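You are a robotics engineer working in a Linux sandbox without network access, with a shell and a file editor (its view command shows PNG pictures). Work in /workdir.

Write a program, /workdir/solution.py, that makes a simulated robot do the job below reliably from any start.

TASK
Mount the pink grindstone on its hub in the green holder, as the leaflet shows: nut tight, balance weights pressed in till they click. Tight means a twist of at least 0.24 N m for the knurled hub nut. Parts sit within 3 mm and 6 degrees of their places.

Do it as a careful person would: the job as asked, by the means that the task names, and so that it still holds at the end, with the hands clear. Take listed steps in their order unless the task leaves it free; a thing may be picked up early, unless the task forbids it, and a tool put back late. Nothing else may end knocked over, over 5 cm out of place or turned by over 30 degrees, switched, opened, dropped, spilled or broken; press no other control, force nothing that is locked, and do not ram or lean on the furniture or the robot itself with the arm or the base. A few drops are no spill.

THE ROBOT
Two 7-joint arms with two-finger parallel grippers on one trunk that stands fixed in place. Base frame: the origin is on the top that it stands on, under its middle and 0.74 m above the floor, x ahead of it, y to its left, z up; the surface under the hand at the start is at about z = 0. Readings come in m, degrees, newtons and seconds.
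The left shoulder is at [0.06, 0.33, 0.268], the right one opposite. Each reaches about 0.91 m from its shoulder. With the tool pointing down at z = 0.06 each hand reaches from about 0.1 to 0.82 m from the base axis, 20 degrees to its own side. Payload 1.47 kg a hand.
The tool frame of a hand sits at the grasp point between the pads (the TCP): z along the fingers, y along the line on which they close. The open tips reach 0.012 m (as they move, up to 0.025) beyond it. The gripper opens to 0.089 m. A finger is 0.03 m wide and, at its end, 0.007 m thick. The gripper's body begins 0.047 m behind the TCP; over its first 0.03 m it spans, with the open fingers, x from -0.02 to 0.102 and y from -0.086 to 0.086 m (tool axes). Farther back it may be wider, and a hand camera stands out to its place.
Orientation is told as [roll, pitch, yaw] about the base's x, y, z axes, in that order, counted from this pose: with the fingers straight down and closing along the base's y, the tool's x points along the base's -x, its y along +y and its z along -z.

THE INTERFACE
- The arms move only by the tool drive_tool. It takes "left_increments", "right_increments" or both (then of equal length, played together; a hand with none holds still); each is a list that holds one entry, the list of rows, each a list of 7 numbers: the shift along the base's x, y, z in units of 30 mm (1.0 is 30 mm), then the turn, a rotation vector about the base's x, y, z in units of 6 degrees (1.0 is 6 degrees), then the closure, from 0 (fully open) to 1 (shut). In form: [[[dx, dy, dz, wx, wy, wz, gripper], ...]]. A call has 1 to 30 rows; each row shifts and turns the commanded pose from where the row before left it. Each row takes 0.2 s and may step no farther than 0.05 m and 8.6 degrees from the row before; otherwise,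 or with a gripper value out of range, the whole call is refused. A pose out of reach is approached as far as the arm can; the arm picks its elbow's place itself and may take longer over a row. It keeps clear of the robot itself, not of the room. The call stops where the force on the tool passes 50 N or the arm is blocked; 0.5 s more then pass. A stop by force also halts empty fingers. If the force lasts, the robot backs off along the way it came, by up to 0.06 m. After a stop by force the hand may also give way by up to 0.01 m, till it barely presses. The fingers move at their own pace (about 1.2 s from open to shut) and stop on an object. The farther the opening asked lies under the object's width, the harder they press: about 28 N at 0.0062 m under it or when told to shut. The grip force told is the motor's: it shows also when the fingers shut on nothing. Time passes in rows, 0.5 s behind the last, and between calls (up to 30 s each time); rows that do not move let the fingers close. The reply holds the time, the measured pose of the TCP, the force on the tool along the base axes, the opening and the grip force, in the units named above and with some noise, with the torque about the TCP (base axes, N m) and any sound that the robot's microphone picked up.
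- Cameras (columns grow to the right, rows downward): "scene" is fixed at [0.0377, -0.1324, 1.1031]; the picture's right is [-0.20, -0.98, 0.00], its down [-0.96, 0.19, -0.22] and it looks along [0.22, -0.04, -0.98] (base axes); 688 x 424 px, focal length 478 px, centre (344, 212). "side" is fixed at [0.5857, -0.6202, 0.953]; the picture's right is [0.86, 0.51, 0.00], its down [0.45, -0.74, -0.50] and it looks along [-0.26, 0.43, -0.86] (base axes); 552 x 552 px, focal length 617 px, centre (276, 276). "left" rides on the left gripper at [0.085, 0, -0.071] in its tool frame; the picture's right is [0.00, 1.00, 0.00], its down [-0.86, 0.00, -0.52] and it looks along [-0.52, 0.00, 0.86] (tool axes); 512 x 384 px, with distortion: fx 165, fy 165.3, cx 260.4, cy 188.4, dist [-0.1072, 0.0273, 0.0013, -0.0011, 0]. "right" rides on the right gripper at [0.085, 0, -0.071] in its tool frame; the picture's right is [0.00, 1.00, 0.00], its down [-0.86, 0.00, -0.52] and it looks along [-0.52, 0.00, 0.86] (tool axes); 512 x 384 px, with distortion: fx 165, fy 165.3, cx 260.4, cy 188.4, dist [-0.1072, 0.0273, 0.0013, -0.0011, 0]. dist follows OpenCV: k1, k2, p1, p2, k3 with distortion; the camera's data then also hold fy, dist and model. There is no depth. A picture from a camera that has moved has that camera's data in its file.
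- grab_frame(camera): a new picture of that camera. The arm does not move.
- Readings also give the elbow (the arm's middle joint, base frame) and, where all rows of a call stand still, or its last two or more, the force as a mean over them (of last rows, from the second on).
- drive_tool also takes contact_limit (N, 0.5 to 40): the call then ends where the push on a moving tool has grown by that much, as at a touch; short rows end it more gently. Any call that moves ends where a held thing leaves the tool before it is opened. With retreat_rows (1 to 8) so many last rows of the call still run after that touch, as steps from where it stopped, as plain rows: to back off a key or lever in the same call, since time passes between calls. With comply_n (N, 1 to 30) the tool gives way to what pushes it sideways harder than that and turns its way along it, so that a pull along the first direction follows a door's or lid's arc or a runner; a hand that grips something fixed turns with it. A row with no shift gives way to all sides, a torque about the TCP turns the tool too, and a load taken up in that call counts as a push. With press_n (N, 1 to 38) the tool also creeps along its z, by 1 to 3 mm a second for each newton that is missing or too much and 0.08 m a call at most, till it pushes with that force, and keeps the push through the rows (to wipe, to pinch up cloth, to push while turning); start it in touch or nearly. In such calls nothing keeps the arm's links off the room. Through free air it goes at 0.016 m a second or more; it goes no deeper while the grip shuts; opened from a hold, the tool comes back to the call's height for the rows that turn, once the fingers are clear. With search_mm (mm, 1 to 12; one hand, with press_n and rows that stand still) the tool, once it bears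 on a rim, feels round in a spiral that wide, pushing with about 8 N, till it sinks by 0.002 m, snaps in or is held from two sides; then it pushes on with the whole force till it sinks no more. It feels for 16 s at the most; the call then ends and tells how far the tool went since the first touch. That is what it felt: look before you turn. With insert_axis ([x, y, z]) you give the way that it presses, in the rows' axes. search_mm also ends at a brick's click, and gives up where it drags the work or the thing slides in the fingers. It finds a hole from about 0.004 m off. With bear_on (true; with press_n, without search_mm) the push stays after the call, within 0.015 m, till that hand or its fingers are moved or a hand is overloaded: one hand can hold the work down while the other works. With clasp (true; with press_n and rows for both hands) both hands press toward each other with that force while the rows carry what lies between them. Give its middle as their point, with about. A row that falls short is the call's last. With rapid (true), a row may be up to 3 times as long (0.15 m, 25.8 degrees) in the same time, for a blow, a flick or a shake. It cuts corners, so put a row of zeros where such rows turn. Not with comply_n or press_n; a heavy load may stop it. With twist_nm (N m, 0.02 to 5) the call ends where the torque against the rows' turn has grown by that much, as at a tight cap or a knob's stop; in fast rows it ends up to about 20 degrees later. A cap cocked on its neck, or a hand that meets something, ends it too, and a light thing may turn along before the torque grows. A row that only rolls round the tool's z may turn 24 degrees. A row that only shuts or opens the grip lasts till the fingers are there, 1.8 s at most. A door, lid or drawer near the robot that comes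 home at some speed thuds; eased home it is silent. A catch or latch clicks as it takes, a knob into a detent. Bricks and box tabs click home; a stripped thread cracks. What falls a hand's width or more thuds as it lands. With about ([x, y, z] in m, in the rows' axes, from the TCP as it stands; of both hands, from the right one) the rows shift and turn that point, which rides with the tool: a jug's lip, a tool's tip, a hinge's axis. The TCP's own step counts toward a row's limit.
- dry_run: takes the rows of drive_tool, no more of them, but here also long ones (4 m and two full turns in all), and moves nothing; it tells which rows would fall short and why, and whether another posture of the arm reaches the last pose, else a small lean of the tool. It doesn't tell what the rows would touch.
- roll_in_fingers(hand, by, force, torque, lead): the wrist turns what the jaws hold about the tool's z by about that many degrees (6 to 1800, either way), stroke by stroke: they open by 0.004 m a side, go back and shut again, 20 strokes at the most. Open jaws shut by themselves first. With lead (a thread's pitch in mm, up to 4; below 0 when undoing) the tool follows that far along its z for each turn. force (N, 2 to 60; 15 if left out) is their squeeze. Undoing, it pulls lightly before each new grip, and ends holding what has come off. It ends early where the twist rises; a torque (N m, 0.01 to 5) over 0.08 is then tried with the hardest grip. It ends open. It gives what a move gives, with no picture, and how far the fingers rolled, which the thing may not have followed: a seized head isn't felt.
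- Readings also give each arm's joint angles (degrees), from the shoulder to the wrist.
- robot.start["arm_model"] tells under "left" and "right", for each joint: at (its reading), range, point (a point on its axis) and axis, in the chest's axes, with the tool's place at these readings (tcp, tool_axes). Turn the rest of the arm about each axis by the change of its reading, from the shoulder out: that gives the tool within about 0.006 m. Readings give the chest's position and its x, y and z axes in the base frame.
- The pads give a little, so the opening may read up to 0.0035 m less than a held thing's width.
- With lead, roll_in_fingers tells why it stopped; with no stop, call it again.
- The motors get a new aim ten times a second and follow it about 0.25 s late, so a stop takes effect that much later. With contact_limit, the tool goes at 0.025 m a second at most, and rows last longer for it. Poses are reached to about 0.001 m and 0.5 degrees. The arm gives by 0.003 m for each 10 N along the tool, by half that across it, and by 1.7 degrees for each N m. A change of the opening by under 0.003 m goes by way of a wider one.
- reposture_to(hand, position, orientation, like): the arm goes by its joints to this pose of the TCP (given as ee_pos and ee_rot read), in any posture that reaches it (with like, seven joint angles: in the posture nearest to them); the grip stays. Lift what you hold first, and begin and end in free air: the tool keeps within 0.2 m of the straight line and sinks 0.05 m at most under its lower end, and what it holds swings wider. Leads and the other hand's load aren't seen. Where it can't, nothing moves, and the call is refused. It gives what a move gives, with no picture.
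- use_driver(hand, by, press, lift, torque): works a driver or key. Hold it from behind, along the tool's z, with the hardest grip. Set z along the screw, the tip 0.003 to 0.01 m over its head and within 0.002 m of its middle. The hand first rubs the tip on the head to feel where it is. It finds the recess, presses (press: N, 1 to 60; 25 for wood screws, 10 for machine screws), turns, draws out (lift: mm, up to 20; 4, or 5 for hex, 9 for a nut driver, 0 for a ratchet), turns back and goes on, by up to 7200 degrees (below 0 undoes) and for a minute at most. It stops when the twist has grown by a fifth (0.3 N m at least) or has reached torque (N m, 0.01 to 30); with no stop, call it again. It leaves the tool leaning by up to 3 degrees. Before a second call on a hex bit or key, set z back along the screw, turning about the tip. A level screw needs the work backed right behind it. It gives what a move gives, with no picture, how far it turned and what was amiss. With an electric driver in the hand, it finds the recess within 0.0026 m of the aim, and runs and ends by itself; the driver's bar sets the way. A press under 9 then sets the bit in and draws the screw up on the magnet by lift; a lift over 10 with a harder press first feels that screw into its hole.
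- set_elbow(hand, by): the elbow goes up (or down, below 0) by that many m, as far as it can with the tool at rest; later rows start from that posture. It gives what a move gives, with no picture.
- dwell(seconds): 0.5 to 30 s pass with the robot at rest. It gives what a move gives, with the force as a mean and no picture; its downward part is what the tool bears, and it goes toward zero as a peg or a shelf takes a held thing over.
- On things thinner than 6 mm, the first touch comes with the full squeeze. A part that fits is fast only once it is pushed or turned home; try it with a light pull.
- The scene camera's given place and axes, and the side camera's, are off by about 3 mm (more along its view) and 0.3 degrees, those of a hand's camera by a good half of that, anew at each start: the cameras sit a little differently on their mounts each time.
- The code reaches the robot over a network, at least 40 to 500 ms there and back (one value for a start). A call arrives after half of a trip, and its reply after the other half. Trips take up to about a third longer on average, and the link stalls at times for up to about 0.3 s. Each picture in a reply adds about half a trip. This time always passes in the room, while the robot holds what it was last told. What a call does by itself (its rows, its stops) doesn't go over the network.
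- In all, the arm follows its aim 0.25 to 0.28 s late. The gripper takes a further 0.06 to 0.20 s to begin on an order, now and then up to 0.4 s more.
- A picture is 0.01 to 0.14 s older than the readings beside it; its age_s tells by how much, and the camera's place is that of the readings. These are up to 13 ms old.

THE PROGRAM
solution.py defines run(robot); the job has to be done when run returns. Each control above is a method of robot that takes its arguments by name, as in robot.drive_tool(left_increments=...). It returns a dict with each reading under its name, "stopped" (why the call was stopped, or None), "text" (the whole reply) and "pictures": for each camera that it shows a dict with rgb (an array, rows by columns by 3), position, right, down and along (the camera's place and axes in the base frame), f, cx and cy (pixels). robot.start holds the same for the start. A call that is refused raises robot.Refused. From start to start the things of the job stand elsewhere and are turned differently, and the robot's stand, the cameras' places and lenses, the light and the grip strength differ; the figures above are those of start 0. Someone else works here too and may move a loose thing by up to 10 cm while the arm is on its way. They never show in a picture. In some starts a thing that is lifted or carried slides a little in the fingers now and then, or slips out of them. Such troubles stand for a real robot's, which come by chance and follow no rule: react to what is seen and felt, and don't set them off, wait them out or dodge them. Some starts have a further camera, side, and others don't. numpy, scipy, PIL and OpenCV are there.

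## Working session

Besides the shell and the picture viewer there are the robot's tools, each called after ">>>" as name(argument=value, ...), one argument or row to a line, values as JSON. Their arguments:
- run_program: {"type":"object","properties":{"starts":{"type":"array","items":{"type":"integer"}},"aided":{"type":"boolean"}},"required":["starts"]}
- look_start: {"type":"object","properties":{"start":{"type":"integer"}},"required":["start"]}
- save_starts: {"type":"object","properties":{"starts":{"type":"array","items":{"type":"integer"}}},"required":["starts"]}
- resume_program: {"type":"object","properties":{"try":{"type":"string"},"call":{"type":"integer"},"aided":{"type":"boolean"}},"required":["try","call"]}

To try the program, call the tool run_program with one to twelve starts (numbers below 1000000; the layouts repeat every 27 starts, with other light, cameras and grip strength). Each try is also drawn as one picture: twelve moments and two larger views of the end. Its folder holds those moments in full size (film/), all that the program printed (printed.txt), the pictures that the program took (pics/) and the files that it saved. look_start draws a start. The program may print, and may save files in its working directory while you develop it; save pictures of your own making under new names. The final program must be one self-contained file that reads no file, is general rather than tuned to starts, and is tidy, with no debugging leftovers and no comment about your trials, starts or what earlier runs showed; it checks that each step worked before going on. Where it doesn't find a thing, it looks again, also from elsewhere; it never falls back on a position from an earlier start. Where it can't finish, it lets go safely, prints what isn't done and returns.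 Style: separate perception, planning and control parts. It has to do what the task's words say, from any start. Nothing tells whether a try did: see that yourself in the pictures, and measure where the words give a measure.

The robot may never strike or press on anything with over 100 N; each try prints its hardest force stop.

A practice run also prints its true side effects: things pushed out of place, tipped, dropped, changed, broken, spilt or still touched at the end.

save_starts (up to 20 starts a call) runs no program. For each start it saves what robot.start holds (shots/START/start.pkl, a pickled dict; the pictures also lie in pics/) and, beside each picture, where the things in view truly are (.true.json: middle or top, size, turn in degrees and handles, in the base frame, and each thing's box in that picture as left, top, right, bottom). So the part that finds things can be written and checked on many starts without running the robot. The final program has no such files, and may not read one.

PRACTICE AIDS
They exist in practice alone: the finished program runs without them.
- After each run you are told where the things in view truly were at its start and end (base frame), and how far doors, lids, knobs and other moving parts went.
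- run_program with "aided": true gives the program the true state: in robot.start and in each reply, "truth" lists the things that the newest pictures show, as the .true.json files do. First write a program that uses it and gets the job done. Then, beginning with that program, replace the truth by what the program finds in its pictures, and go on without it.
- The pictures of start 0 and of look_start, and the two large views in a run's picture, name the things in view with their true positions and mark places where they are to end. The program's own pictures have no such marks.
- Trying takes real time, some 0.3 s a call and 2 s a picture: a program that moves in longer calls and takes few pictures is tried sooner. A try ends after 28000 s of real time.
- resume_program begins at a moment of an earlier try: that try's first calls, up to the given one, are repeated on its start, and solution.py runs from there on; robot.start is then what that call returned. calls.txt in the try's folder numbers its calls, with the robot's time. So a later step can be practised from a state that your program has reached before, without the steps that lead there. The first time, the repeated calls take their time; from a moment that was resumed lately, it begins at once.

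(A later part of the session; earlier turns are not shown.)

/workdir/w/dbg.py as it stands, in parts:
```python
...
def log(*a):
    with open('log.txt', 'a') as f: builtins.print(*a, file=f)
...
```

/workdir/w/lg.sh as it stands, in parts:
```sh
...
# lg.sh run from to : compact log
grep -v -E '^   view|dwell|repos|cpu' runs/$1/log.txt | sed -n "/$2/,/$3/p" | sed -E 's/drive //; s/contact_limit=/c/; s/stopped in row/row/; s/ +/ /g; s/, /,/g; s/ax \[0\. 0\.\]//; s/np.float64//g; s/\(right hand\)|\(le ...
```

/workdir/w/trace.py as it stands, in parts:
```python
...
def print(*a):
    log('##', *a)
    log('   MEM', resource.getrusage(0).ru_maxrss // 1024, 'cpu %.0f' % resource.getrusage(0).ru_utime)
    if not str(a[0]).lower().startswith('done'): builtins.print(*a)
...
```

>>> run_program(
  starts=[133,125,160,100,126,127,128,129,130,131,132,134],
  aided=true,
)

```text
start 133: the program ran to its end; ended at 1318 s after 771 calls; force stops 0; side effects: none; picture: runs/042_start133/film.png
truly, at the start (base frame, m): wheel hub middle [0.128, -0.24, 0.035], turned -138.0 degrees; blue card blotter middle [0.217, 0.064, 0.021], turned -45.0 degrees; pink grindstone middle [0.574, -0.3, 0.038], turned -41.0 degrees; blue card blotter middle [0.285, -0.004, 0.021], turned -45.0 degrees; outer flange middle [0.454, -0.082, 0.006], turned -6.0 degrees; knurled hub nut middle [0.312, -0.071, 0.01], turned -122.0 degrees; brass balance weight middle [0.334, -0.289, 0.012], turned -109.0 degrees; brass balance weight middle [0.361, -0.388, 0.012], turned 47.0 degrees; brass balance weight middle [0.31, -0.214, 0.012], turned -92.0 degrees; leaflet middle [0.511, 0.094, 0.133], turned -42.0 degrees; weight block middle [0.47, -0.392, 0.007], turned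 -45.0 degrees; wheel rest middle [0.574, -0.3, 0.019], turned -41.0 degrees; blotter board middle [0.251, 0.03, 0.013], turned -45.0 degrees
truly, at the end (base frame, m): wheel hub middle [0.357, -0.173, 0.066], turned -45.0 degrees; blue card blotter middle [0.217, 0.064, 0.021], turned -45.0 degrees; pink grindstone middle [0.574, -0.3, 0.038], turned -41.0 degrees; blue card blotter middle [0.285, -0.004, 0.021], turned -45.0 degrees; outer flange middle [0.454, -0.082, 0.006], turned -6.0 degrees; knurled hub nut middle [0.312, -0.071, 0.01], turned -122.0 degrees; brass balance weight middle [0.334, -0.289, 0.012], turned -109.0 degrees; brass balance weight middle [0.361, -0.388, 0.012], turned 47.0 degrees; brass balance weight middle [0.31, -0.214, 0.012], turned -92.0 degrees; weight block middle [0.47, -0.392, 0.007], turned -45.0 degrees; blotter board middle [0.251, 0.03, 0.013], turned -45.0 degrees; wheel rest middle [0.574, -0.3, 0.019], turned -41.0 degrees; leaflet middle [0.511, 0.094, 0.133], turned -42.0 degrees

start 125: the program ran to its end; ended at 1188 s after 775 calls; force stops 0; side effects: none; picture: runs/042_start125/film.png
truly, at the start (base frame, m): wheel hub middle [0.161, -0.083, 0.035], turned -50.0 degrees; blue card blotter middle [0.165, 0.151, 0.021], turned -49.0 degrees; pink grindstone middle [0.512, -0.32, 0.038], turned -65.0 degrees; blue card blotter middle [0.228, 0.079, 0.021], turned -49.0 degrees; outer flange middle [0.147, -0.198, 0.006], turned 57.0 degrees; knurled hub nut middle [0.459, -0.122, 0.01], turned -172.0 degrees; brass balance weight middle [0.257, -0.099, 0.012], turned -95.0 degrees; brass balance weight middle [0.402, -0.248, 0.012], turned -47.0 degrees; brass balance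 weight middle [0.352, -0.369, 0.012], turned 104.0 degrees; leaflet middle [0.475, 0.059, 0.133], turned -47.0 degrees; weight block middle [0.47, -0.393, 0.007], turned -45.0 degrees; wheel rest middle [0.512, -0.32, 0.019], turned -65.0 degrees; blotter board middle [0.197, 0.115, 0.013], turned -49.0 degrees
truly, at the end (base frame, m): wheel hub middle [0.357, -0.173, 0.066], turned -134.0 degrees; blue card blotter middle [0.165, 0.151, 0.021], turned -49.0 degrees; pink grindstone middle [0.512, -0.32, 0.038], turned -65.0 degrees; blue card blotter middle [0.228, 0.079, 0.021], turned -49.0 degrees; outer flange middle [0.147, -0.198, 0.006], turned 57.0 degrees; knurled hub nut middle [0.459, -0.122, 0.01], turned -172.0 degrees; brass balance weight middle [0.257, -0.099, 0.012], turned -95.0 degrees; brass balance weight middle [0.402, -0.248, 0.012], turned -47.0 degrees; brass balance weight middle [0.352, -0.369, 0.012], turned 104.0 degrees; wheel rest middle [0.512, -0.32, 0.019], turned -65.0 degrees; weight block middle [0.47, -0.393, 0.007], turned -45.0 degrees; leaflet middle [0.475, 0.059, 0.133], turned -47.0 degrees; blotter board middle [0.197, 0.115, 0.013], turned -49.0 degrees

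start 160: the program ran to its end; ended at 1176 s after 766 calls; force stops 0; side effects: none; picture: runs/042_start160/film.png
truly, at the start (base frame, m): wheel hub middle [0.128, -0.24, 0.035], turned -138.0 degrees; blue card blotter middle [0.217, 0.064, 0.021], turned -45.0 degrees; pink grindstone middle [0.574, -0.3, 0.038], turned -41.0 degrees; blue card blotter middle [0.285, -0.004, 0.021], turned -45.0 degrees; outer flange middle [0.454, -0.082, 0.006], turned -6.0 degrees; knurled hub nut middle [0.312, -0.071, 0.01], turned -122.0 degrees; brass balance weight middle [0.334, -0.289, 0.012], turned -109.0 degrees; brass balance weight middle [0.361, -0.388, 0.012], turned 47.0 degrees; brass balance weight middle [0.31, -0.214, 0.012], turned -92.0 degrees; leaflet middle [0.511, 0.094, 0.133], turned -42.0 degrees; wheel rest middle [0.574, -0.3, 0.019], turned -41.0 degrees; weight block middle [0.47, -0.392, 0.007], turned -45.0 degrees; blotter board middle [0.251, 0.03, 0.013], turned -45.0 degrees; black crate middle [0.887, -0.223, 0.052], turned -42.0 degrees
truly, at the end (base frame, m): wheel hub middle [0.357, -0.173, 0.066], turned -135.0 degrees; blue card blotter middle [0.217, 0.064, 0.021], turned -45.0 degrees; pink grindstone middle [0.574, -0.3, 0.038], turned -41.0 degrees; blue card blotter middle [0.285, -0.004, 0.021], turned -45.0 degrees; outer flange middle [0.454, -0.082, 0.006], turned -6.0 degrees; knurled hub nut middle [0.312, -0.071, 0.01], turned -122.0 degrees; brass balance weight middle [0.334, -0.289, 0.012], turned -109.0 degrees; brass balance weight middle [0.361, -0.388, 0.012], turned 47.0 degrees; brass balance weight middle [0.31, -0.214, 0.012], turned -92.0 degrees; blotter board middle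 [0.251, 0.03, 0.013], turned -45.0 degrees; leaflet middle [0.511, 0.094, 0.133], turned -42.0 degrees; wheel rest middle [0.574, -0.3, 0.019], turned -41.0 degrees; weight block middle [0.47, -0.392, 0.007], turned -45.0 degrees

start 100: the program ran to its end; ended at 1183 s after 763 calls; force stops 0; side effects: none; picture: runs/042_start100/film.png
truly, at the start (base frame, m): wheel hub middle [0.098, -0.074, 0.035], turned -75.0 degrees; blue card blotter middle [0.086, 0.173, 0.021], turned -50.0 degrees; pink grindstone middle [0.427, -0.285, 0.038], turned -48.0 degrees; blue card blotter middle [0.148, 0.1, 0.021], turned -50.0 degrees; outer flange middle [0.184, -0.223, 0.006], turned 112.0 degrees; knurled hub nut middle [0.346, -0.455, 0.01], turned 119.0 degrees; brass balance weight middle [0.265, -0.436, 0.012], turned -9.0 degrees; brass balance weight middle [0.355, -0.049, 0.012], turned -83.0 degrees; brass balance weight middle [0.459, -0.497, 0.012], turned -94.0 degrees; leaflet middle [0.515, 0.034, 0.133], turned -42.0 degrees; weight block middle [0.399, -0.393, 0.007], turned -45.0 degrees; wheel rest middle [0.427, -0.285, 0.019], turned -48.0 degrees
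truly, at the end (base frame, m): wheel hub middle [0.286, -0.174, 0.066], turned 45.0 degrees; blue card blotter middle [0.086, 0.173, 0.021], turned -50.0 degrees; pink grindstone middle [0.427, -0.285, 0.038], turned -48.0 degrees; blue card blotter middle [0.148, 0.1, 0.021], turned -50.0 degrees; outer flange middle [0.184, -0.223, 0.006], turned 112.0 degrees; knurled hub nut middle [0.346, -0.455, 0.01], turned 119.0 degrees; brass balance weight middle [0.265, -0.436, 0.012], turned -9.0 degrees; brass balance weight middle [0.355, -0.049, 0.012], turned -83.0 degrees; brass balance weight middle [0.459, -0.497, 0.012], turned -94.0 degrees; wheel rest middle [0.427, -0.285, 0.019], turned -48.0 degrees; leaflet middle [0.515, 0.034, 0.133], turned -42.0 degrees; weight block middle [0.399, -0.393, 0.007], turned -45.0 degrees; blotter board middle [0.117, 0.136, 0.013], turned -50.0 degrees

start 126: the program ran to its end; ended at 1157 s after 741 calls; force stops 0; side effects: none; picture: runs/042_start126/film.png
truly, at the start (base frame, m): wheel hub middle [0.313, -0.32, 0.035], turned -46.0 degrees; blue card blotter middle [0.208, -0.006, 0.021], turned -16.0 degrees; pink grindstone middle [0.534, -0.246, 0.038], turned -44.0 degrees; blue card blotter middle [0.3, -0.033, 0.021], turned -16.0 degrees; outer flange middle [0.133, -0.229, 0.006], turned 135.0 degrees; knurled hub nut middle [0.151, -0.094, 0.01], turned 153.0 degrees; brass balance weight middle [0.244, -0.328, 0.012], turned 167.0 degrees; brass balance weight middle [0.596, -0.332, 0.012], turned -72.0 degrees; brass balance weight middle [0.43, -0.286, 0.012], turned -158.0 degrees; leaflet middle [0.527, 0.059, 0.133], turned -44.0 degrees; weight block middle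 [0.47, -0.393, 0.007], turned -45.0 degrees; blotter board middle [0.254, -0.02, 0.013], turned -16.0 degrees; wheel rest middle [0.534, -0.246, 0.019], turned -44.0 degrees
truly, at the end (base frame, m): wheel hub middle [0.357, -0.173, 0.066], turned 47.0 degrees; blue card blotter middle [0.208, -0.006, 0.021], turned -16.0 degrees; pink grindstone middle [0.534, -0.246, 0.038], turned -44.0 degrees; blue card blotter middle [0.3, -0.033, 0.021], turned -16.0 degrees; outer flange middle [0.133, -0.229, 0.006], turned 135.0 degrees; knurled hub nut middle [0.151, -0.094, 0.01], turned 153.0 degrees; brass balance weight middle [0.244, -0.328, 0.012], turned 167.0 degrees; brass balance weight middle [0.596, -0.332, 0.012], turned -72.0 degrees; brass balance weight middle [0.43, -0.286, 0.012], turned -158.0 degrees; blotter board middle [0.254, -0.02, 0.013], turned -16.0 degrees; wheel rest middle [0.534, -0.246, 0.019], turned -44.0 degrees; weight block middle [0.47, -0.393, 0.007], turned -45.0 degrees; leaflet middle [0.527, 0.059, 0.133], turned -44.0 degrees

start 127: the program ran to its end; ended at 1205 s after 705 calls; force stops 0; side effects: none; picture: runs/042_start127/film.png
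truly, at the start (base frame, m): wheel hub middle [0.098, -0.074, 0.035], turned -75.0 degrees; blue card blotter middle [0.086, 0.173, 0.021], turned -50.0 degrees; pink grindstone middle [0.427, -0.285, 0.038], turned -48.0 degrees; blue card blotter middle [0.148, 0.1, 0.021], turned -50.0 degrees; outer flange middle [0.185, -0.223, 0.006], turned 112.0 degrees; knurled hub nut middle [0.346, -0.455, 0.01], turned 119.0 degrees; brass balance weight middle [0.265, -0.436, 0.012], turned -9.0 degrees; brass balance weight middle [0.355, -0.049, 0.012], turned -83.0 degrees; brass balance weight middle [0.459, -0.496, 0.012], turned -94.0 degrees; leaflet middle [0.515, 0.034, 0.133], turned -42.0 degrees; weight block middle [0.4, -0.392, 0.007], turned -45.0 degrees; wheel rest middle [0.427, -0.285, 0.019], turned -48.0 degrees; black crate middle [0.817, -0.223, 0.052], turned -42.0 degrees
truly, at the end (base frame, m): wheel hub middle [0.572, -0.317, 0.028], turned -135.0 degrees; blue card blotter middle [0.086, 0.173, 0.021], turned -50.0 degrees; pink grindstone middle [0.43, -0.295, 0.038], turned -33.0 degrees; blue card blotter middle [0.148, 0.1, 0.021], turned -50.0 degrees; outer flange middle [0.185, -0.223, 0.006], turned 112.0 degrees; knurled hub nut middle [0.346, -0.455, 0.01], turned 119.0 degrees; brass balance weight middle [0.265, -0.436, 0.012], turned -9.0 degrees; brass balance weight middle [0.355, -0.049, 0.012], turned -83.0 degrees; brass balance weight middle [0.459, -0.496, 0.012], turned -94.0 degrees; wheel rest middle [0.43, -0.295, 0.019], turned -33.0 degrees; weight block middle [0.4, -0.392, 0.007], turned -45.0 degrees; black crate middle [0.817, -0.223, 0.052], turned -42.0 degrees; blotter board middle [0.117, 0.136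, 0.013], turned -50.0 degrees; leaflet middle [0.515, 0.034, 0.133], turned -42.0 degrees

start 128: the program ran to its end; ended at 1426 s after 776 calls; force stops 0; side effects: none; picture: runs/042_start128/film.png
truly, at the start (base frame, m): wheel hub middle [0.043, -0.162, 0.035], turned -29.0 degrees; blue card blotter middle [0.039, 0.203, 0.021], turned -54.0 degrees; pink grindstone middle [0.441, -0.2, 0.038], turned -35.0 degrees; blue card blotter middle [0.095, 0.125, 0.021], turned -54.0 degrees; outer flange middle [0.257, 0.285, 0.006], turned -170.0 degrees; knurled hub nut middle [0.363, -0.026, 0.01], turned -138.0 degrees; brass balance weight middle [0.357, -0.416, 0.012], turned 5.0 degrees; brass balance weight middle [0.244, -0.014, 0.012], turned 44.0 degrees; brass balance weight middle [0.317, -0.33, 0.012], turned 80.0 degrees; leaflet middle [0.468, 0.078, 0.133], turned -42.0 degrees; wheel rest middle [0.441, -0.2, 0.019], turned -35.0 degrees; weight block middle [0.4, -0.322, 0.007], turned -45.0 degrees; black crate middle [0.817, -0.152, 0.052], turned -42.0 degrees
truly, at the end (base frame, m): wheel hub middle [0.286, -0.103, 0.066], turned 133.0 degrees; blue card blotter middle [0.039, 0.203, 0.021], turned -54.0 degrees; pink grindstone middle [0.441, -0.2, 0.038], turned -35.0 degrees; blue card blotter middle [0.095, 0.125, 0.021], turned -54.0 degrees; outer flange middle [0.257, 0.285, 0.006], turned -170.0 degrees; knurled hub nut middle [0.363, -0.026, 0.01], turned -138.0 degrees; brass balance weight middle [0.357, -0.416, 0.012], turned 5.0 degrees; brass balance weight middle [0.244, -0.014, 0.012], turned 44.0 degrees; brass balance weight middle [0.317, -0.33, 0.012], turned 80.0 degrees;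 wheel rest middle [0.441, -0.2, 0.019], turned -35.0 degrees; leaflet middle [0.468, 0.078, 0.133], turned -42.0 degrees; weight block middle [0.4, -0.322, 0.007], turned -45.0 degrees; blotter board middle [0.067, 0.164, 0.013], turned -54.0 degrees

start 129: the program ran to its end; ended at 1179 s after 749 calls; force stops 0; side effects: none; picture: runs/042_start129/film.png
truly, at the start (base frame, m): wheel hub middle [0.155, 0.03, 0.035], turned 144.0 degrees; blue card blotter middle [0.34, 0.331, 0.021], turned -91.0 degrees; pink grindstone middle [0.374, -0.246, 0.038], turned -86.0 degrees; blue card blotter middle [0.338, 0.235, 0.021], turned -91.0 degrees; outer flange middle [0.209, 0.269, 0.006], turned -139.0 degrees; knurled hub nut middle [0.239, 0.085, 0.01], turned -141.0 degrees; brass balance weight middle [0.421, -0.02, 0.012], turned -160.0 degrees; brass balance weight middle [0.097, -0.241, 0.012], turned 76.0 degrees; brass balance weight middle [0.448, -0.142, 0.012], turned 27.0 degrees; leaflet middle [0.587, -0.098, 0.133], turned -89.0 degrees; wheel rest middle [0.374, -0.246, 0.019], turned -86.0 degrees; weight block middle [0.255, -0.31, 0.007], turned -90.0 degrees; blotter board middle [0.339, 0.283, 0.013], turned -91.0 degrees
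truly, at the end (base frame, m): wheel hub middle [0.33, -0.075, 0.066], turned 178.0 degrees; blue card blotter middle [0.34, 0.331, 0.021], turned -91.0 degrees; pink grindstone middle [0.374, -0.246, 0.038], turned -86.0 degrees; blue card blotter middle [0.338, 0.235, 0.021], turned -91.0 degrees; outer flange middle [0.209, 0.269, 0.006], turned -139.0 degrees; knurled hub nut middle [0.239, 0.085, 0.01], turned -141.0 degrees; brass balance weight middle [0.421, -0.02, 0.012], turned -160.0 degrees; brass balance weight middle [0.097, -0.241, 0.012], turned 76.0 degrees; brass balance weight middle [0.448, -0.142, 0.012], turned 27.0 degrees; wheel rest middle [0.374, -0.246, 0.019], turned -86.0 degrees; weight block middle [0.255, -0.31, 0.007], turned -90.0 degrees; leaflet middle [0.587, -0.098, 0.133], turned -89.0 degrees; blotter board middle [0.339, 0.283, 0.013], turned -91.0 degrees

start 130: the program ran to its end; ended at 1135 s after 756 calls; force stops 0; side effects: none; picture: runs/042_start130/film.png
truly, at the start (base frame, m): wheel hub middle [0.118, 0.157, 0.035], turned 64.0 degrees; blue card blotter middle [0.479, 0.085, 0.021], turned -86.0 degrees; pink grindstone middle [0.384, -0.358, 0.038], turned -87.0 degrees; blue card blotter middle [0.486, -0.011, 0.021], turned -86.0 degrees; outer flange middle [0.364, 0.004, 0.006], turned 108.0 degrees; knurled hub nut middle [0.312, -0.29, 0.01], turned -116.0 degrees; brass balance weight middle [0.151, -0.081, 0.012], turned 78.0 degrees; brass balance weight middle [0.143, -0.413, 0.012], turned -55.0 degrees; brass balance weight middle [0.252, -0.098, 0.012], turned 126.0 degrees; wheel rest middle [0.384, -0.358, 0.019], turned -87.0 degrees; blotter board middle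 [0.483, 0.037, 0.013], turned -86.0 degrees; weight block middle [0.255, -0.41, 0.007], turned -90.0 degrees; black crate middle [0.67, -0.585, 0.052], turned -87.0 degrees; leaflet middle [0.634, -0.148, 0.133], turned -89.0 degrees
truly, at the end (base frame, m): wheel hub middle [0.33, -0.173, 0.08], turned 30.0 degrees; blue card blotter middle [0.479, 0.085, 0.021], turned -86.0 degrees; pink grindstone middle [0.384, -0.358, 0.038], turned -87.0 degrees; blue card blotter middle [0.486, -0.011, 0.021], turned -86.0 degrees; outer flange middle [0.364, 0.004, 0.006], turned 108.0 degrees; knurled hub nut middle [0.312, -0.29, 0.01], turned -116.0 degrees; brass balance weight middle [0.151, -0.081, 0.012], turned 78.0 degrees; brass balance weight middle [0.143, -0.413, 0.012], turned -55.0 degrees; brass balance weight middle [0.252, -0.098, 0.012], turned 126.0 degrees; blotter board middle [0.483, 0.037, 0.013], turned -86.0 degrees; wheel rest middle [0.384, -0.358, 0.019], turned -87.0 degrees; leaflet middle [0.634, -0.148, 0.133], turned -89.0 degrees; weight block middle [0.255, -0.41, 0.007], turned -90.0 degrees

start 131: the program ran to its end; ended at 1083 s after 744 calls; force stops 0; side effects: none; picture: runs/042_start131/film.png
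truly, at the start (base frame, m): wheel hub middle [0.296, -0.028, 0.035], turned -37.0 degrees; blue card blotter middle [0.178, 0.111, 0.021], turned -24.0 degrees; pink grindstone middle [0.536, -0.341, 0.038], turned -39.0 degrees; blue card blotter middle [0.266, 0.071, 0.021], turned -24.0 degrees; outer flange middle [0.148, -0.048, 0.006], turned 59.0 degrees; knurled hub nut middle [0.403, -0.3, 0.01], turned 158.0 degrees; brass balance weight middle [0.286, -0.345, 0.012], turned -125.0 degrees; brass balance weight middle [0.375, -0.036, 0.012], turned -19.0 degrees; brass balance weight middle [0.619, -0.453, 0.012], turned -16.0 degrees; leaflet middle [0.569, 0.061, 0.133], turned -49.0 degrees; blotter board middle [0.222, 0.091, 0.013], turned -24.0 degrees; wheel rest middle [0.536, -0.341, 0.019], turned -39.0 degrees; weight block middle [0.47, -0.393, 0.007], turned -45.0 degrees
truly, at the end (base frame, m): wheel hub middle [0.357, -0.174, 0.066], turned -135.0 degrees; blue card blotter middle [0.178, 0.111, 0.021], turned -24.0 degrees; pink grindstone middle [0.536, -0.341, 0.038], turned -39.0 degrees; blue card blotter middle [0.266, 0.071, 0.021], turned -24.0 degrees; outer flange middle [0.148, -0.048, 0.006], turned 59.0 degrees; knurled hub nut middle [0.403, -0.3, 0.01], turned 158.0 degrees; brass balance weight middle [0.286, -0.345, 0.012], turned -125.0 degrees; brass balance weight middle [0.375, -0.036, 0.012], turned -19.0 degrees; brass balance weight middle [0.619, -0.453, 0.012], turned -16.0 degrees; weight block middle [0.47, -0.393, 0.007], turned -45.0 degrees; wheel rest middle [0.536, -0.341, 0.019], turned -39.0 degrees; blotter board middle [0.222, 0.091, 0.013], turned -24.0 degrees; leaflet middle [0.569, 0.061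, 0.133], turned -49.0 degrees

start 132: the program ran to its end; ended at 1123 s after 744 calls; force stops 0; side effects: none; picture: runs/042_start132/film.png
truly, at the start (base frame, m): wheel hub middle [0.436, 0.293, 0.035], turned 27.0 degrees; blue card blotter middle [0.255, 0.216, 0.021], turned -128.0 degrees; pink grindstone middle [0.28, -0.266, 0.038], turned -85.0 degrees; blue card blotter middle [0.196, 0.14, 0.021], turned -128.0 degrees; outer flange middle [0.127, 0.002, 0.006], turned 96.0 degrees; knurled hub nut middle [0.366, 0.053, 0.01], turned 155.0 degrees; brass balance weight middle [0.225, -0.45, 0.012], turned -114.0 degrees; brass balance weight middle [0.229, 0.022, 0.012], turned -101.0 degrees; brass balance weight middle [0.374, -0.401, 0.012], turned 26.0 degrees; leaflet middle [0.53, -0.034, 0.133], turned -98.0 degrees; black crate middle [0.62, -0.485, 0.052], turned -87.0 degrees; wheel rest middle [0.28, -0.266, 0.019], turned -85.0 degrees; weight block middle [0.205, -0.31, 0.007], turned -90.0 degrees
truly, at the end (base frame, m): wheel hub middle [0.28, -0.075, 0.066], turned -178.0 degrees; blue card blotter middle [0.255, 0.216, 0.021], turned -128.0 degrees; pink grindstone middle [0.28, -0.266, 0.038], turned -85.0 degrees; blue card blotter middle [0.196, 0.14, 0.021], turned -128.0 degrees; outer flange middle [0.127, 0.002, 0.006], turned 96.0 degrees; knurled hub nut middle [0.366, 0.053, 0.01], turned 155.0 degrees; brass balance weight middle [0.225, -0.45, 0.012], turned -114.0 degrees; brass balance weight middle [0.229, 0.022, 0.012], turned -101.0 degrees; brass balance weight middle [0.374, -0.401, 0.012], turned 26.0 degrees; wheel rest middle [0.28, -0.266, 0.019], turned -85.0 degrees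; blotter board middle [0.226, 0.178, 0.013], turned -128.0 degrees; leaflet middle [0.53, -0.034, 0.133], turned -98.0 degrees; weight block middle [0.205, -0.31, 0.007], turned -90.0 degrees; black crate middle [0.62, -0.485, 0.052], turned -87.0 degrees

start 134: the program ran to its end; ended at 1497 s after 786 calls; force stops 0; side effects: none; picture: runs/042_start134/film.png
truly, at the start (base frame, m): wheel hub middle [0.193, -0.258, 0.035], turned -50.0 degrees; blue card blotter middle [0.222, 0.099, 0.021], turned -74.0 degrees; pink grindstone middle [0.494, -0.25, 0.038], turned -32.0 degrees; blue card blotter middle [0.248, 0.007, 0.021], turned -74.0 degrees; outer flange middle [0.108, 0.011, 0.006], turned 42.0 degrees; knurled hub nut middle [0.369, -0.311, 0.01], turned -4.0 degrees; brass balance weight middle [0.409, -0.474, 0.006], turned -31.0 degrees; brass balance weight middle [0.26, -0.19, 0.012], turned -117.0 degrees; brass balance weight middle [0.429, -0.366, 0.012], turned 48.0 degrees; wheel rest middle [0.494, -0.25, 0.019], turned -32.0 degrees; weight block middle [0.424, -0.439, 0.007], turned -33.0 degrees; leaflet middle [0.533, 0.089, 0.133], turned -36.0 degrees; blotter board middle [0.235, 0.053, 0.013], turned -74.0 degrees; black crate middle [0.887, -0.223, 0.052], turned -42.0 degrees
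truly, at the end (base frame, m): wheel hub middle [0.357, -0.173, 0.066], turned -44.0 degrees; blue card blotter middle [0.222, 0.099, 0.021], turned -74.0 degrees; pink grindstone middle [0.494, -0.25, 0.038], turned -32.0 degrees; blue card blotter middle [0.248, 0.007, 0.021], turned -74.0 degrees; outer flange middle [0.108, 0.011, 0.006], turned 42.0 degrees; knurled hub nut middle [0.369, -0.311, 0.01], turned -4.0 degrees; brass balance weight middle [0.409, -0.474, 0.006], turned -31.0 degrees; brass balance weight middle [0.26, -0.19, 0.012], turned -117.0 degrees; brass balance weight middle [0.429, -0.366, 0.012], turned 48.0 degrees; wheel rest middle [0.494, -0.25, 0.019], turned -32.0 degrees; blotter board middle [0.235, 0.053, 0.013], turned -74.0 degrees; leaflet middle [0.533, 0.089, 0.133], turned -36.0 degrees; weight block middle [0.424, -0.439, 0.007], turned -33.0 degrees
```

```bash
cd /workdir; cat > w/hs.py <<'EOF'
import sys,glob,numpy as np
R=[]
for d in sorted(glob.glob(f'/workdir/runs/{sys.argv[1]}_*')):
    for l in open(d+'/log.txt'):
        if l.startswith('EXP'): R.append((d[-3:],l.split()))
        elif l.startswith('##'): print(d[-3:],l.strip()[:100])
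for k in sorted({r[1][1] for r in R}):
    S=[r for r in R if r[1][1]==k]
    print('variant',k,len(S),'ok',sum(r[1][2]=='1' for r in S),'rise2 pct',np.percentile([float(r[1][17]) for r in S if r[1][2]=='1'],[10,50,90]).round(1),'tilt',np.percentile([float(r[1][19]) for r in S],[50,75,90]))
    for r in S:
        if r[1][2]=='0': print('   ',r[0],*r[1][3:])
EOF
python3 w/hs.py 042; grep -h MEM runs/042*/log.txt | sort -k2 -n | tail -3
```

```text
100 ## Setback the hub slipped out of the left hand
127 ## Setback the hub slipped out of the left hand
127 ## Setback no hand could take up the hub at [ 0.342 -0.246  0.021]
127 ## Setback the hub first had to be moved to where there is more room
131 ## Setback the hub slipped out of the left hand
132 ## Setback the hub slipped out of the left hand
160 ## Setback the hub is no longer where it was seen
160 ## Setback the hub slipped out of the left hand
variant 0 57 ok 43 rise2 pct [-0.2  9.9 11.3] tilt [ 2. 10. 11.]
    100 err 0.5 -0.2 tilt0 0 need 76 swung 7 caught 1 rise 12.4 13.2 13.1 tilt 1 cocked 0
    125 err -0.4 0.1 tilt0 0 need 30 swung 99 caught 0 rise 13.2 11.7 11.7 tilt 16 cocked 0
    125 err 0.1 0.7 tilt0 2 need 14 swung 29 caught 1 rise 12.9 11.0 10.4 tilt 10 cocked 0
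    126 err 0.2 -0.2 tilt0 0 need 53 swung 69 caught 1 rise 13.1 10.6 10.6 tilt 11 cocked 0
    126 err 1.5 -0.3 tilt0 1 need 69 swung 80 caught 1 rise 11.9 9.7 9.5 tilt 10 cocked 1
    127 err 0.6 0.3 tilt0 0 need 17 swung 31 caught 1 rise 12.9 10.2 10.2 tilt 10 cocked 0
    127 err -2.2 -0.2 tilt0 0 need 52 swung 100 caught 0 rise 13.5 12.5 12.5 tilt 10 cocked 0
    127 err -0.8 -0.4 tilt0 1 need 69 swung 84 caught 1 rise 13.4 10.9 10.8 tilt 11 cocked 0
    127 err -2.0 0.2 tilt0 0 need 51 swung 65 caught 1 rise 13.4 10.9 10.9 tilt 10 cocked 0
    128 err 0.4 -0.4 tilt0 0 need 75 swung 100 caught 0 rise 10.9 9.6 9.6 tilt 11 cocked 0
    128 err 1.6 -0.0 tilt0 0 need 77 swung 100 caught 1 rise 11.3 9.8 9.6 tilt 12 cocked 0
    131 err -1.8 -0.4 tilt0 1 need 25 swung 40 caught 1 rise 13.2 11.5 11.1 tilt 13 cocked 0
    133 err -2.4 0.3 tilt0 1 need 52 swung 100 caught 0 rise 13.5 12.7 12.7 tilt 7 cocked 0
    134 err -0.7 -0.6 tilt0 0 need 50 swung 60 caught 1 rise 13.0 10.8 10.2 tilt 11 cocked 0
variant 1 58 ok 53 rise2 pct [ 0.1  8.6 11.6] tilt [0. 2. 4.]
    125 err -2.2 -0.4 tilt0 0 need 42 swung 100 caught 0 rise 13.4 13.8 13.8 tilt 4 cocked 0
    125 err -0.8 -0.4 tilt0 1 need 54 swung 100 caught 0 rise 13.5 13.4 13.3 tilt 7 cocked 0
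    126 err -1.0 -0.4 tilt0 2 need 35 swung 100 caught 0 rise 13.6 12.8 12.8 tilt 6 cocked 0
    128 err 3.9 0.1 tilt0 6 need 71 swung 100 caught 0 rise 11.9 10.1 10.1 tilt 4 cocked 19
    133 err -3.2 -0.3 tilt0 1 need 80 swung 100 caught 0 rise 13.2 12.5 12.5 tilt 7 cocked 0
variant 2 59 ok 43 rise2 pct [-0.2  9.9 12. ] tilt [0. 1. 3.]
    100 err -1.6 0.2 tilt0 0 need 48 swung 100 caught 0 rise 13.6 13.5 13.6 tilt 0 cocked 0
    100 err -0.8 0.4 tilt0 1 need 45 swung 100 caught 0 rise 13.5 13.5 13.5 tilt 0 cocked 0
    125 err -0.2 -0.1 tilt0 0 need 33 swung 100 caught 0 rise 13.8 13.7 13.6 tilt 0 cocked 0
    125 err -1.1 -0.3 tilt0 0 need 40 swung 100 caught 0 rise 13.6 13.6 13.6 tilt 0 cocked 0
    127 err -1.2 0.3 tilt0 1 need 76 swung 100 caught 0 rise 13.8 14.0 14.2 tilt 0 cocked 0
    130 err -0.8 0.1 tilt0 1 need 36 swung 101 caught 0 rise 13.9 13.8 13.8 tilt 0 cocked 0
    130 err 0.2 -0.3 tilt0 0 need 44 swung 100 caught 0 rise 13.5 13.8 13.7 tilt 2 cocked 0
    131 err -1.6 0.3 tilt0 0 need 40 swung 100 caught 0 rise 13.6 14.0 14.0 tilt 2 cocked 0
    131 err -1.0 0.4 tilt0 3 need 38 swung 100 caught 0 rise 13.8 13.9 13.9 tilt 2 cocked 0
    132 err -0.9 -0.1 tilt0 1 need 58 swung 100 caught 0 rise 13.6 13.5 13.5 tilt 0 cocked 0
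    133 err -0.3 0.0 tilt0 0 need 73 swung 100 caught 0 rise 13.0 13.4 13.4 tilt 2 cocked 0
    133 err -2.4 -0.1 tilt0 0 need 75 swung 100 caught 0 rise 13.6 14.1 14.2 tilt 4 cocked 0
    134 err 0.8 -0.3 tilt0 0 need 79 swung 100 caught 0 rise 12.9 13.5 13.4 tilt 0 cocked 0
    134 err -0.2 -0.3 tilt0 0 need 29 swung 100 caught 0 rise 13.6 13.3 13.2 tilt 1 cocked 0
    160 err -2.5 -0.2 tilt0 1 need 37 swung 100 caught 0 rise 13.3 13.6 13.6 tilt 0 cocked 0
    160 err -1.7 0.2 tilt0 1 need 81 swung 100 caught 0 rise 13.2 13.0 13.0 tilt 4 cocked 0
variant 3 58 ok 51 rise2 pct [-0.9  9.2 11.6] tilt [1.   2.75 4.3 ]
    125 err -1.1 0.3 tilt0 0 need 62 swung 100 caught 0 rise 13.3 14.2 14.1 tilt 6 cocked 0
    126 err -1.1 0.2 tilt0 1 need 30 swung 99 caught 0 rise 13.5 12.7 12.7 tilt 6 cocked 0
    126 err -0.2 -0.1 tilt0 1 need 44 swung 100 caught 0 rise 13.5 13.8 13.8 tilt 5 cocked 0
    128 err -1.5 -0.2 tilt0 0 need 47 swung 100 caught 0 rise 13.8 14.0 14.0 tilt 1 cocked 0
    130 err -1.0 -0.3 tilt0 1 need 67 swung 99 caught 0 rise 13.4 13.6 13.7 tilt 2 cocked 0
    132 err 0.3 -0.3 tilt0 0 need 21 swung 99 caught 0 rise 13.3 13.6 13.8 tilt 3 cocked 0
    160 err 1.0 -0.4 tilt0 3 need 46 swung 100 caught 0 rise 12.5 13.1 13.2 tilt 8 cocked 5
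   MEM 374
   MEM 374
   MEM 375
```

```bash
cd /workdir; cat >> w/hs.py <<'EOF'
E=np.array([[float(r[1][4]),float(r[1][5]),int(r[1][2]),int(r[1][1]),float(r[1][21])] for r in R])
print('err mean/std',E[:,:2].mean(0),E[:,:2].std(0))
for lo,hi in ((-9,-1.5),(-1.5,-.7),(-.7,0),(0,.7),(.7,1.5),(1.5,9)):
    m=(E[:,0]>=lo)&(E[:,0]<hi)
    print(lo,hi,[f"{int(E[m&(E[:,3]==k),2].sum())}/{(m&(E[:,3]==k)).sum()}" for k in np.unique(E[:,3])])
print('cocked after fail',[(int(E[i,3]),E[i+1,4]) for i in range(len(E)-1) if not E[i,2]])
EOF
python3 w/hs.py 042 | tail -8 | sed 's/np.float64//g'; grep -n "Setback\|>> \|heard\|EXP" runs/042_start127/log.txt | tail -22 | cut -c1-220
```

```text
err mean/std [-0.42801724  0.02198276] [1.03542405 0.29432775]
-9 -1.5 ['2/6', '4/6', '3/8', '8/8']
-1.5 -0.7 ['15/16', '14/16', '13/19', '9/13']
-0.7 0 ['12/14', '19/19', '19/22', '19/20']
0 0.7 ['7/12', '5/5', '3/4', '8/9']
0.7 1.5 ['4/4', '7/7', '5/6', '6/7']
1.5 9 ['3/5', '4/5', '0/0', '1/1']
cocked after fail [(2, (1.0)), (2, (0.0)), (0, (20.0)), (0, (15.0)), (2, (21.0)), (1, (1.0)), (1, (0.0)), (0, (12.0)), (3, (2.0)), (2, (1.0)), (0, (21.0)), (3, (1.0)), (0, (12.0)), (1, (8.0)), (3, (3.0)), (0, (11.0)), (2, (11.0)), (0, (9.0)), (0, (17.0)), (0, (0.0)), (0, (21.0)), (3, (0.0)), (0, (19.0)), (1, (8.0)), (2, (0.0)), (2, (1.0)), (3, (0.0)), (2, (1.0)), (0, (13.0)), (2, (1.0)), (3, (19.0)), (2, (1.0)), (1, (0.0)), (0, (1.0)), (2, (1.0)), (2, (2.0)), (0, (14.0)), (2, (8.0)), (2, (8.0)), (2, (0.0)), (2, (5.0)), (3, (13.0))]
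1342:>> release [left]
1350:>> inspect [hub; 0.0320]
1363:EXP 3 1 err -2.2 -0.3 tilt0 0 need 10 swung 21 caught 1 rise 13.8 11.9 11.8 tilt 3 cocked 0
1366:>> grasp [hub [ 286.4 -173.3   32. ] ax [0. 0.]; left [ 286. -173.  177.] yaw 30 pitch 0 c1.3; hub [-0.   0.  53.9] ax [0. 0.]]
1420:>> release [left]
1428:>> inspect [hub; 0.0320]
1441:EXP 0 0 err -2.0 0.2 tilt0 0 need 51 swung 65 caught 1 rise 13.4 10.9 10.9 tilt 10 cocked 0
1444:>> grasp [hub [ 279.8 -169.7   40.9] ax [ 9.6 -8.7]; left [ 303. -191.  176.] yaw 123 pitch -13 c0.9; hub [-0.   0.  53.9] ax [0. 0.]]
1465:## Setback the hub slipped out of the left hand
1466:>> release [left]
1474:>> inspect [hub; 0.0320]
1486:>> search_near [[ 0.2899 -0.1681  0.0662]]
1511:>> note [[hub [ 314.4 -260.8   36.1] ax [44.2 26.4]; stone [ 427.7 -285.7   30. ] ax [0. 0.]; flange [ 184.7 -223.5    0. ] ax [0. 0.]; weight [354.8 -48.7   0. ] ax [0. 0.]]]
1513:>> set_aside [hub [ 314.4 -260.8   36.1] ax [44.2 26.4]; .]
1515:>> nudge [hub [ 314.4 -260.8   36.1] ax [44.2 26.4]]
1536:>> search_near [[ 0.3416 -0.246   0.021 ]]
1561:>> note [[hub [ 286.8 -275.1   36.1] ax [50.8  8.3]; stone [ 430. -295.   30.] ax [0. 0.]; flange [ 184.9 -223.2    0. ] ax [0. 0.]]]
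1562:## Setback no hand could take up the hub at [ 0.342 -0.246  0.021]
1563:>> set_aside [hub [ 286.8 -275.1   36.1] ax [50.8  8.3]; .]
1569:>> grasp [hub [ 286.8 -275.1   36.1] ax [50.8  8.3]; right [ 325. -269.  128.] yaw -171 pitch -13 c5.6; hub [-17.1   0.    9.3] ax [55.8  0. ]]
1604:>> release [right]
1618:## Setback the hub first had to be moved to where there is more room
```

```bash
cd /workdir; for s in 100 127 131 132 160; do echo == $s; grep -v "view\|dwell\|head pan\|SHARE" runs/042_start$s/log.txt | grep -B12 "slipped" | cut -c1-200 | head -14; done
```

```text
== 100
EXP 3 1 err -1.2 0.3 tilt0 1 need 66 swung 67 caught 1 rise 13.4 6.5 0.9 tilt 1 cocked 0
    745.8 repos l  [ 286.1 -173.3  177.2] [-0.1, 0.0, -149.9] F [-0.1, 0.5, -0.5] Mz 0.0 w 0.039 0.0 dq2 
>> grasp [hub [ 286.3 -173.4   32. ] ax [0. 0.]; left [ 286. -173.  177.] yaw -150 pitch 0 c1.3; hub [-0.   0.  53.9] ax [0. 0.]]
   FIT confirm hub [ 286.6 -173.2   32. ] ax [0. 0.] s0.49 ERR [ 0.6 -0.2  0.5] tilt 0 yaw -137.0
    748.7 drive l  [ 286.4 -174.   138.9] [0.0, 0.1, -149.9] F [1.1, -0.1, 0.5] Mz -0.03 w 0.039 0.1  
   FIT confirm hub [ 286.8 -173.2   32. ] ax [0. 0.] s0.50 ERR [ 0.8 -0.2  0.5] tilt 0 yaw -137.0
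    753.5 drive l contact_limit=5 [ 285.9 -172.3   84.5] [0.0, 0.1, -150.3] F [0.4, -0.6, 0.5] Mz 0.01 w 0.039 0.0  
    754.7 drive l contact_limit=5 [ 286.  -173.1   85.6] [-0.1, -0.4, -149.8] F [-0.1, -0.3, 0.7] Mz 0.0 w 0.039 0.0  
    756.0 drive l contact_limit=5 [ 288.4 -173.    85.8] [0.0, 0.1, -149.8] F [1.0, -0.2, -1.0] Mz 0.01 w 0.039 0.1  
    757.2 drive l  [ 288.1 -172.6   85.7] [-0.1, 0.1, -150.3] F [-0.7, 2.0, -0.5] Mz 0.01 w 0.0248 22.8  
    758.8 drive l  [ 288.1 -172.9   93. ] [-0.3, 0.0, -150.3] F [-1.5, 2.3, -5.1] Mz 0.06 w 0.0248 22.0  
    760.8 drive l  [ 287.2 -173.   177.3] [0.4, 0.0, -149.8] F [0.3, 0.6, 0.7] Mz -0.01 w 0.0164 0.0  
## Setback the hub slipped out of the left hand
== 127
   FIT inspect hub [ 279.8 -169.7   40.9] ax [ 9.6 -8.7] s0.66 ERR [-0.4 -0.9 -2.5] tilt 11 yaw -35.0
<< inspect False
EXP 0 0 err -2.0 0.2 tilt0 0 need 51 swung 65 caught 1 rise 13.4 10.9 10.9 tilt 10 cocked 0
   1041.0 repos l  [ 302.8 -190.4  175.1] [3.4, -12.6, 122.4] F [-1.2, -0.1, 0.1] Mz 0.0 w 0.0393 0.0 dq2 
>> grasp [hub [ 279.8 -169.7   40.9] ax [ 9.6 -8.7]; left [ 303. -191.  176.] yaw 123 pitch -13 c0.9; hub [-0.   0.  53.9] ax [0. 0.]]
   FIT confirm hub [ 278.9 -168.4   40.9] ax [ 9.8 -8.4] s0.69 ERR [-1.1  0.6 -2.5] tilt 11 yaw -35.0
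   1044.2 drive l  [ 296.7 -183.8  144.8] [3.4, -12.6, 122.4] F [-0.1, 0.4, -0.9] Mz 0.0 w 0.0393 0.0  
   FIT confirm hub [ 278.9 -168.1   40.9] ax [ 9.8 -8.4] s0.62 ERR [-1.2  0.9 -2.5] tilt 11 yaw -35.0
   1049.1 drive l contact_limit=5 [ 287.8 -176.9   93.7] [3.4, -12.6, 122.5] F [-0.6, 0.3, 0.3] Mz 0.01 w 0.0393 0.0  
   1050.6 drive l  [ 288.2 -176.8   93.9] [3.3, -12.6, 122.5] F [0.4, 0.6, 0.5] Mz 0.02 w 0.0249 23.0  
   1052.1 drive l  [ 288.3 -176.8  101.3] [3.4, -12.5, 122.5] F [-0.6, -0.5, -4.0] Mz -0.02 w 0.0249 23.2  
   1053.9 drive l  [ 301.9 -190.8  176. ] [3.4, -12.5, 122.5] F [0.8, 0.2, 0.0] Mz 0.01 w 0.016 0.0  
## Setback the hub slipped out of the left hand
== 131
EXP 3 1 err 0.3 -0.0 tilt0 1 need 7 swung 9 caught 1 rise 10.7 5.5 -0.3 tilt 0 cocked 1
    495.3 repos l  [ 356.7 -173.1  177. ] [0.1, 0.0, 135.0] F [-0.1, 0.5, 0.0] Mz -0.02 w 0.0391 0.1 dq1 
>> grasp [hub [ 357.1 -173.3   32. ] ax [0. 0.]; left [ 357. -173.  177.] yaw 135 pitch 0 c1.3; hub [-0.   0.  53.9] ax [0. 0.]]
   FIT confirm hub [ 357.2 -173.9   32. ] ax [0. 0.] s0.46 ERR [ 0.2 -0.9  0.5] tilt 0 yaw 133.0
    498.1 drive l  [ 357.1 -175.1  138.1] [0.1, 0.0, 135.1] F [0.1, -0.3, -0.3] Mz 0.01 w 0.0391 0.1  
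   FIT confirm hub [ 357.6 -174.2   32. ] ax [0. 0.] s0.51 ERR [ 0.6 -1.2  0.5] tilt 0 yaw 133.0
    502.8 drive l contact_limit=5 [ 357.4 -172.9   84.9] [-0.2, 0.0, 134.8] F [-0.2, 0.0, 0.1] Mz -0.01 w 0.0391 0.1  
    503.9 drive l contact_limit=5 [ 357.5 -174.9   86.5] [-0.2, 0.0, 134.8] F [0.5, -0.1, 0.1] Mz 0.04 w 0.0391 0.0  
    505.1 drive l contact_limit=5 [ 358.3 -174.1   86.6] [0.3, 0.0, 135.3] F [0.0, -0.3, 0.4] Mz 0.0 w 0.0391 0.0  
    506.5 drive l  [ 358.2 -174.2   86.6] [0.3, 0.0, 135.3] F [0.1, 0.4, -0.1] Mz -0.02 w 0.0248 22.6  
    507.9 drive l  [ 357.5 -173.    92.6] [0.5, -0.1, 135.3] F [-2.0, -1.6, -4.1] Mz 0.05 w 0.0248 22.7  
    510.1 drive l  [ 358.4 -174.3  179.6] [-0.3, 0.1, 134.9] F [0.2, -0.5, -1.3] Mz 0.02 w 0.0162 0.0  STOP stopped in row 7 (left hand): the held thing left the tool; the commanded pose is now the me
## Setback the hub slipped out of the left hand
== 132
   FIT inspect hub [279.3 -74.7  31.9] ax [-0.  -1.2] s0.61 ERR [-0.8 -0.4  0.4] tilt 0 yaw 0.0
<< inspect True
EXP 0 1 err -1.2 -0.4 tilt0 1 need 40 swung 49 caught 1 rise 13.7 10.0 9.9 tilt 3 cocked 0
    342.8 repos l  [279.5 -74.8 176.9] [-0.1, 0.1, 29.8] F [-0.1, -0.2, 0.8] Mz 0.0 w 0.0392 0.1 dq3 
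>> grasp [hub [280. -75.  32.] ax [0. 0.]; left [280. -75. 177.] yaw 30 pitch 0 c1.3; hub [-0.   0.  53.9] ax [0. 0.]]
   FIT confirm hub [279.  -75.4  32. ] ax [0. 0.] s0.48 ERR [-1.  -0.4  0.5] tilt 0 yaw 0.0
    345.5 drive l  [279.7 -76.1 138.6] [0.0, 0.1, 29.9] F [0.1, -0.5, -0.7] Mz 0.02 w 0.0392 0.1  
   FIT confirm hub [279.1 -75.7  32. ] ax [0. 0.] s0.48 ERR [-0.9 -0.7  0.5] tilt 0 yaw 0.0
    350.1 drive l contact_limit=5 [278.8 -76.1  84.9] [0.2, -0.3, 30.0] F [-0.3, 0.1, -0.5] Mz -0.02 w 0.0392 0.0  
    351.5 drive l  [278.8 -76.   84.9] [0.2, -0.3, 30.0] F [1.2, 0.1, -0.1] Mz 0.02 w 0.0248 22.9  
    353.1 drive l  [278.4 -75.3  92.6] [0.2, -0.3, 30.0] F [0.2, -0.6, -2.5] Mz 0.0 w 0.0248 22.5  
    355.2 drive l  [279.9 -75.6 177.3] [0.2, -0.1, 30.0] F [0.0, 0.1, -0.4] Mz 0.0 w 0.016 0.0  STOP stopped in row 7 (left hand): the held thing left the tool; the commanded pose is now the measured 
## Setback the hub slipped out of the left hand
== 160
EXP 2 0 err -2.5 -0.2 tilt0 1 need 37 swung 100 caught 0 rise 13.3 13.6 13.6 tilt 0 cocked 0
    454.8 repos l  [ 357.8 -171.8  176.8] [0.2, -0.6, 119.9] F [0.9, 0.3, -0.2] Mz 0.03 w 0.0391 0.0 dq1 
>> grasp [hub [ 356.5 -170.9   44.1] ax [ 0.5 -0.4]; left [ 358. -172.  177.] yaw 120 pitch -1 c0.4; hub [-0.   0.  53.9] ax [0. 0.]]
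   FIT confirm hub [ 356.9 -170.7   44.1] ax [ 0.4 -0.5] s0.43 ERR [ 0.2  0.  -0.4] tilt 3 yaw 107.0
    457.7 drive l  [ 356.5 -171.6  151.2] [0.2, -0.7, 120.0] F [-0.4, -0.7, 0.0] Mz 0.01 w 0.0391 0.0  
   FIT confirm hub [ 356.6 -170.7   44.1] ax [ 0.5 -0.5] s0.47 ERR [-0.1  0.  -0.4] tilt 3 yaw 107.0
    462.4 drive l contact_limit=5 [ 358.8 -169.8   97.4] [0.2, -0.7, 120.0] F [0.8, 0.0, 0.5] Mz 0.02 w 0.0391 0.0  
    463.6 drive l contact_limit=5 [ 355.8 -172.4   97.6] [0.2, -0.6, 120.0] F [-0.3, -0.4, -1.4] Mz -0.01 w 0.0391 0.0  
    464.9 drive l contact_limit=5 [ 356.7 -170.6   97.6] [0.2, -0.6, 120.0] F [-0.9, -0.4, 0.2] Mz -0.01 w 0.0391 0.0  
    466.8 drive l  [ 357.2 -170.7   97.8] [0.3, -0.9, 120.0] F [0.2, -0.1, -0.8] Mz -0.01 w 0.0248 24.7  
    468.4 drive l  [ 357.1 -170.1  106.2] [0.5, -1.0, 120.0] F [0.0, 0.0, -3.0] Mz 0.03 w 0.0248 24.6  
    470.5 drive l  [ 359.9 -171.6  179.5] [0.4, -0.4, 120.0] F [0.4, 0.3, 0.1] Mz -0.01 w 0.0149 0.0  STOP stopped in row 6 (left hand): the held thing left the tool; the commanded pose is now the mea
## Setback the hub slipped out of the left hand
```

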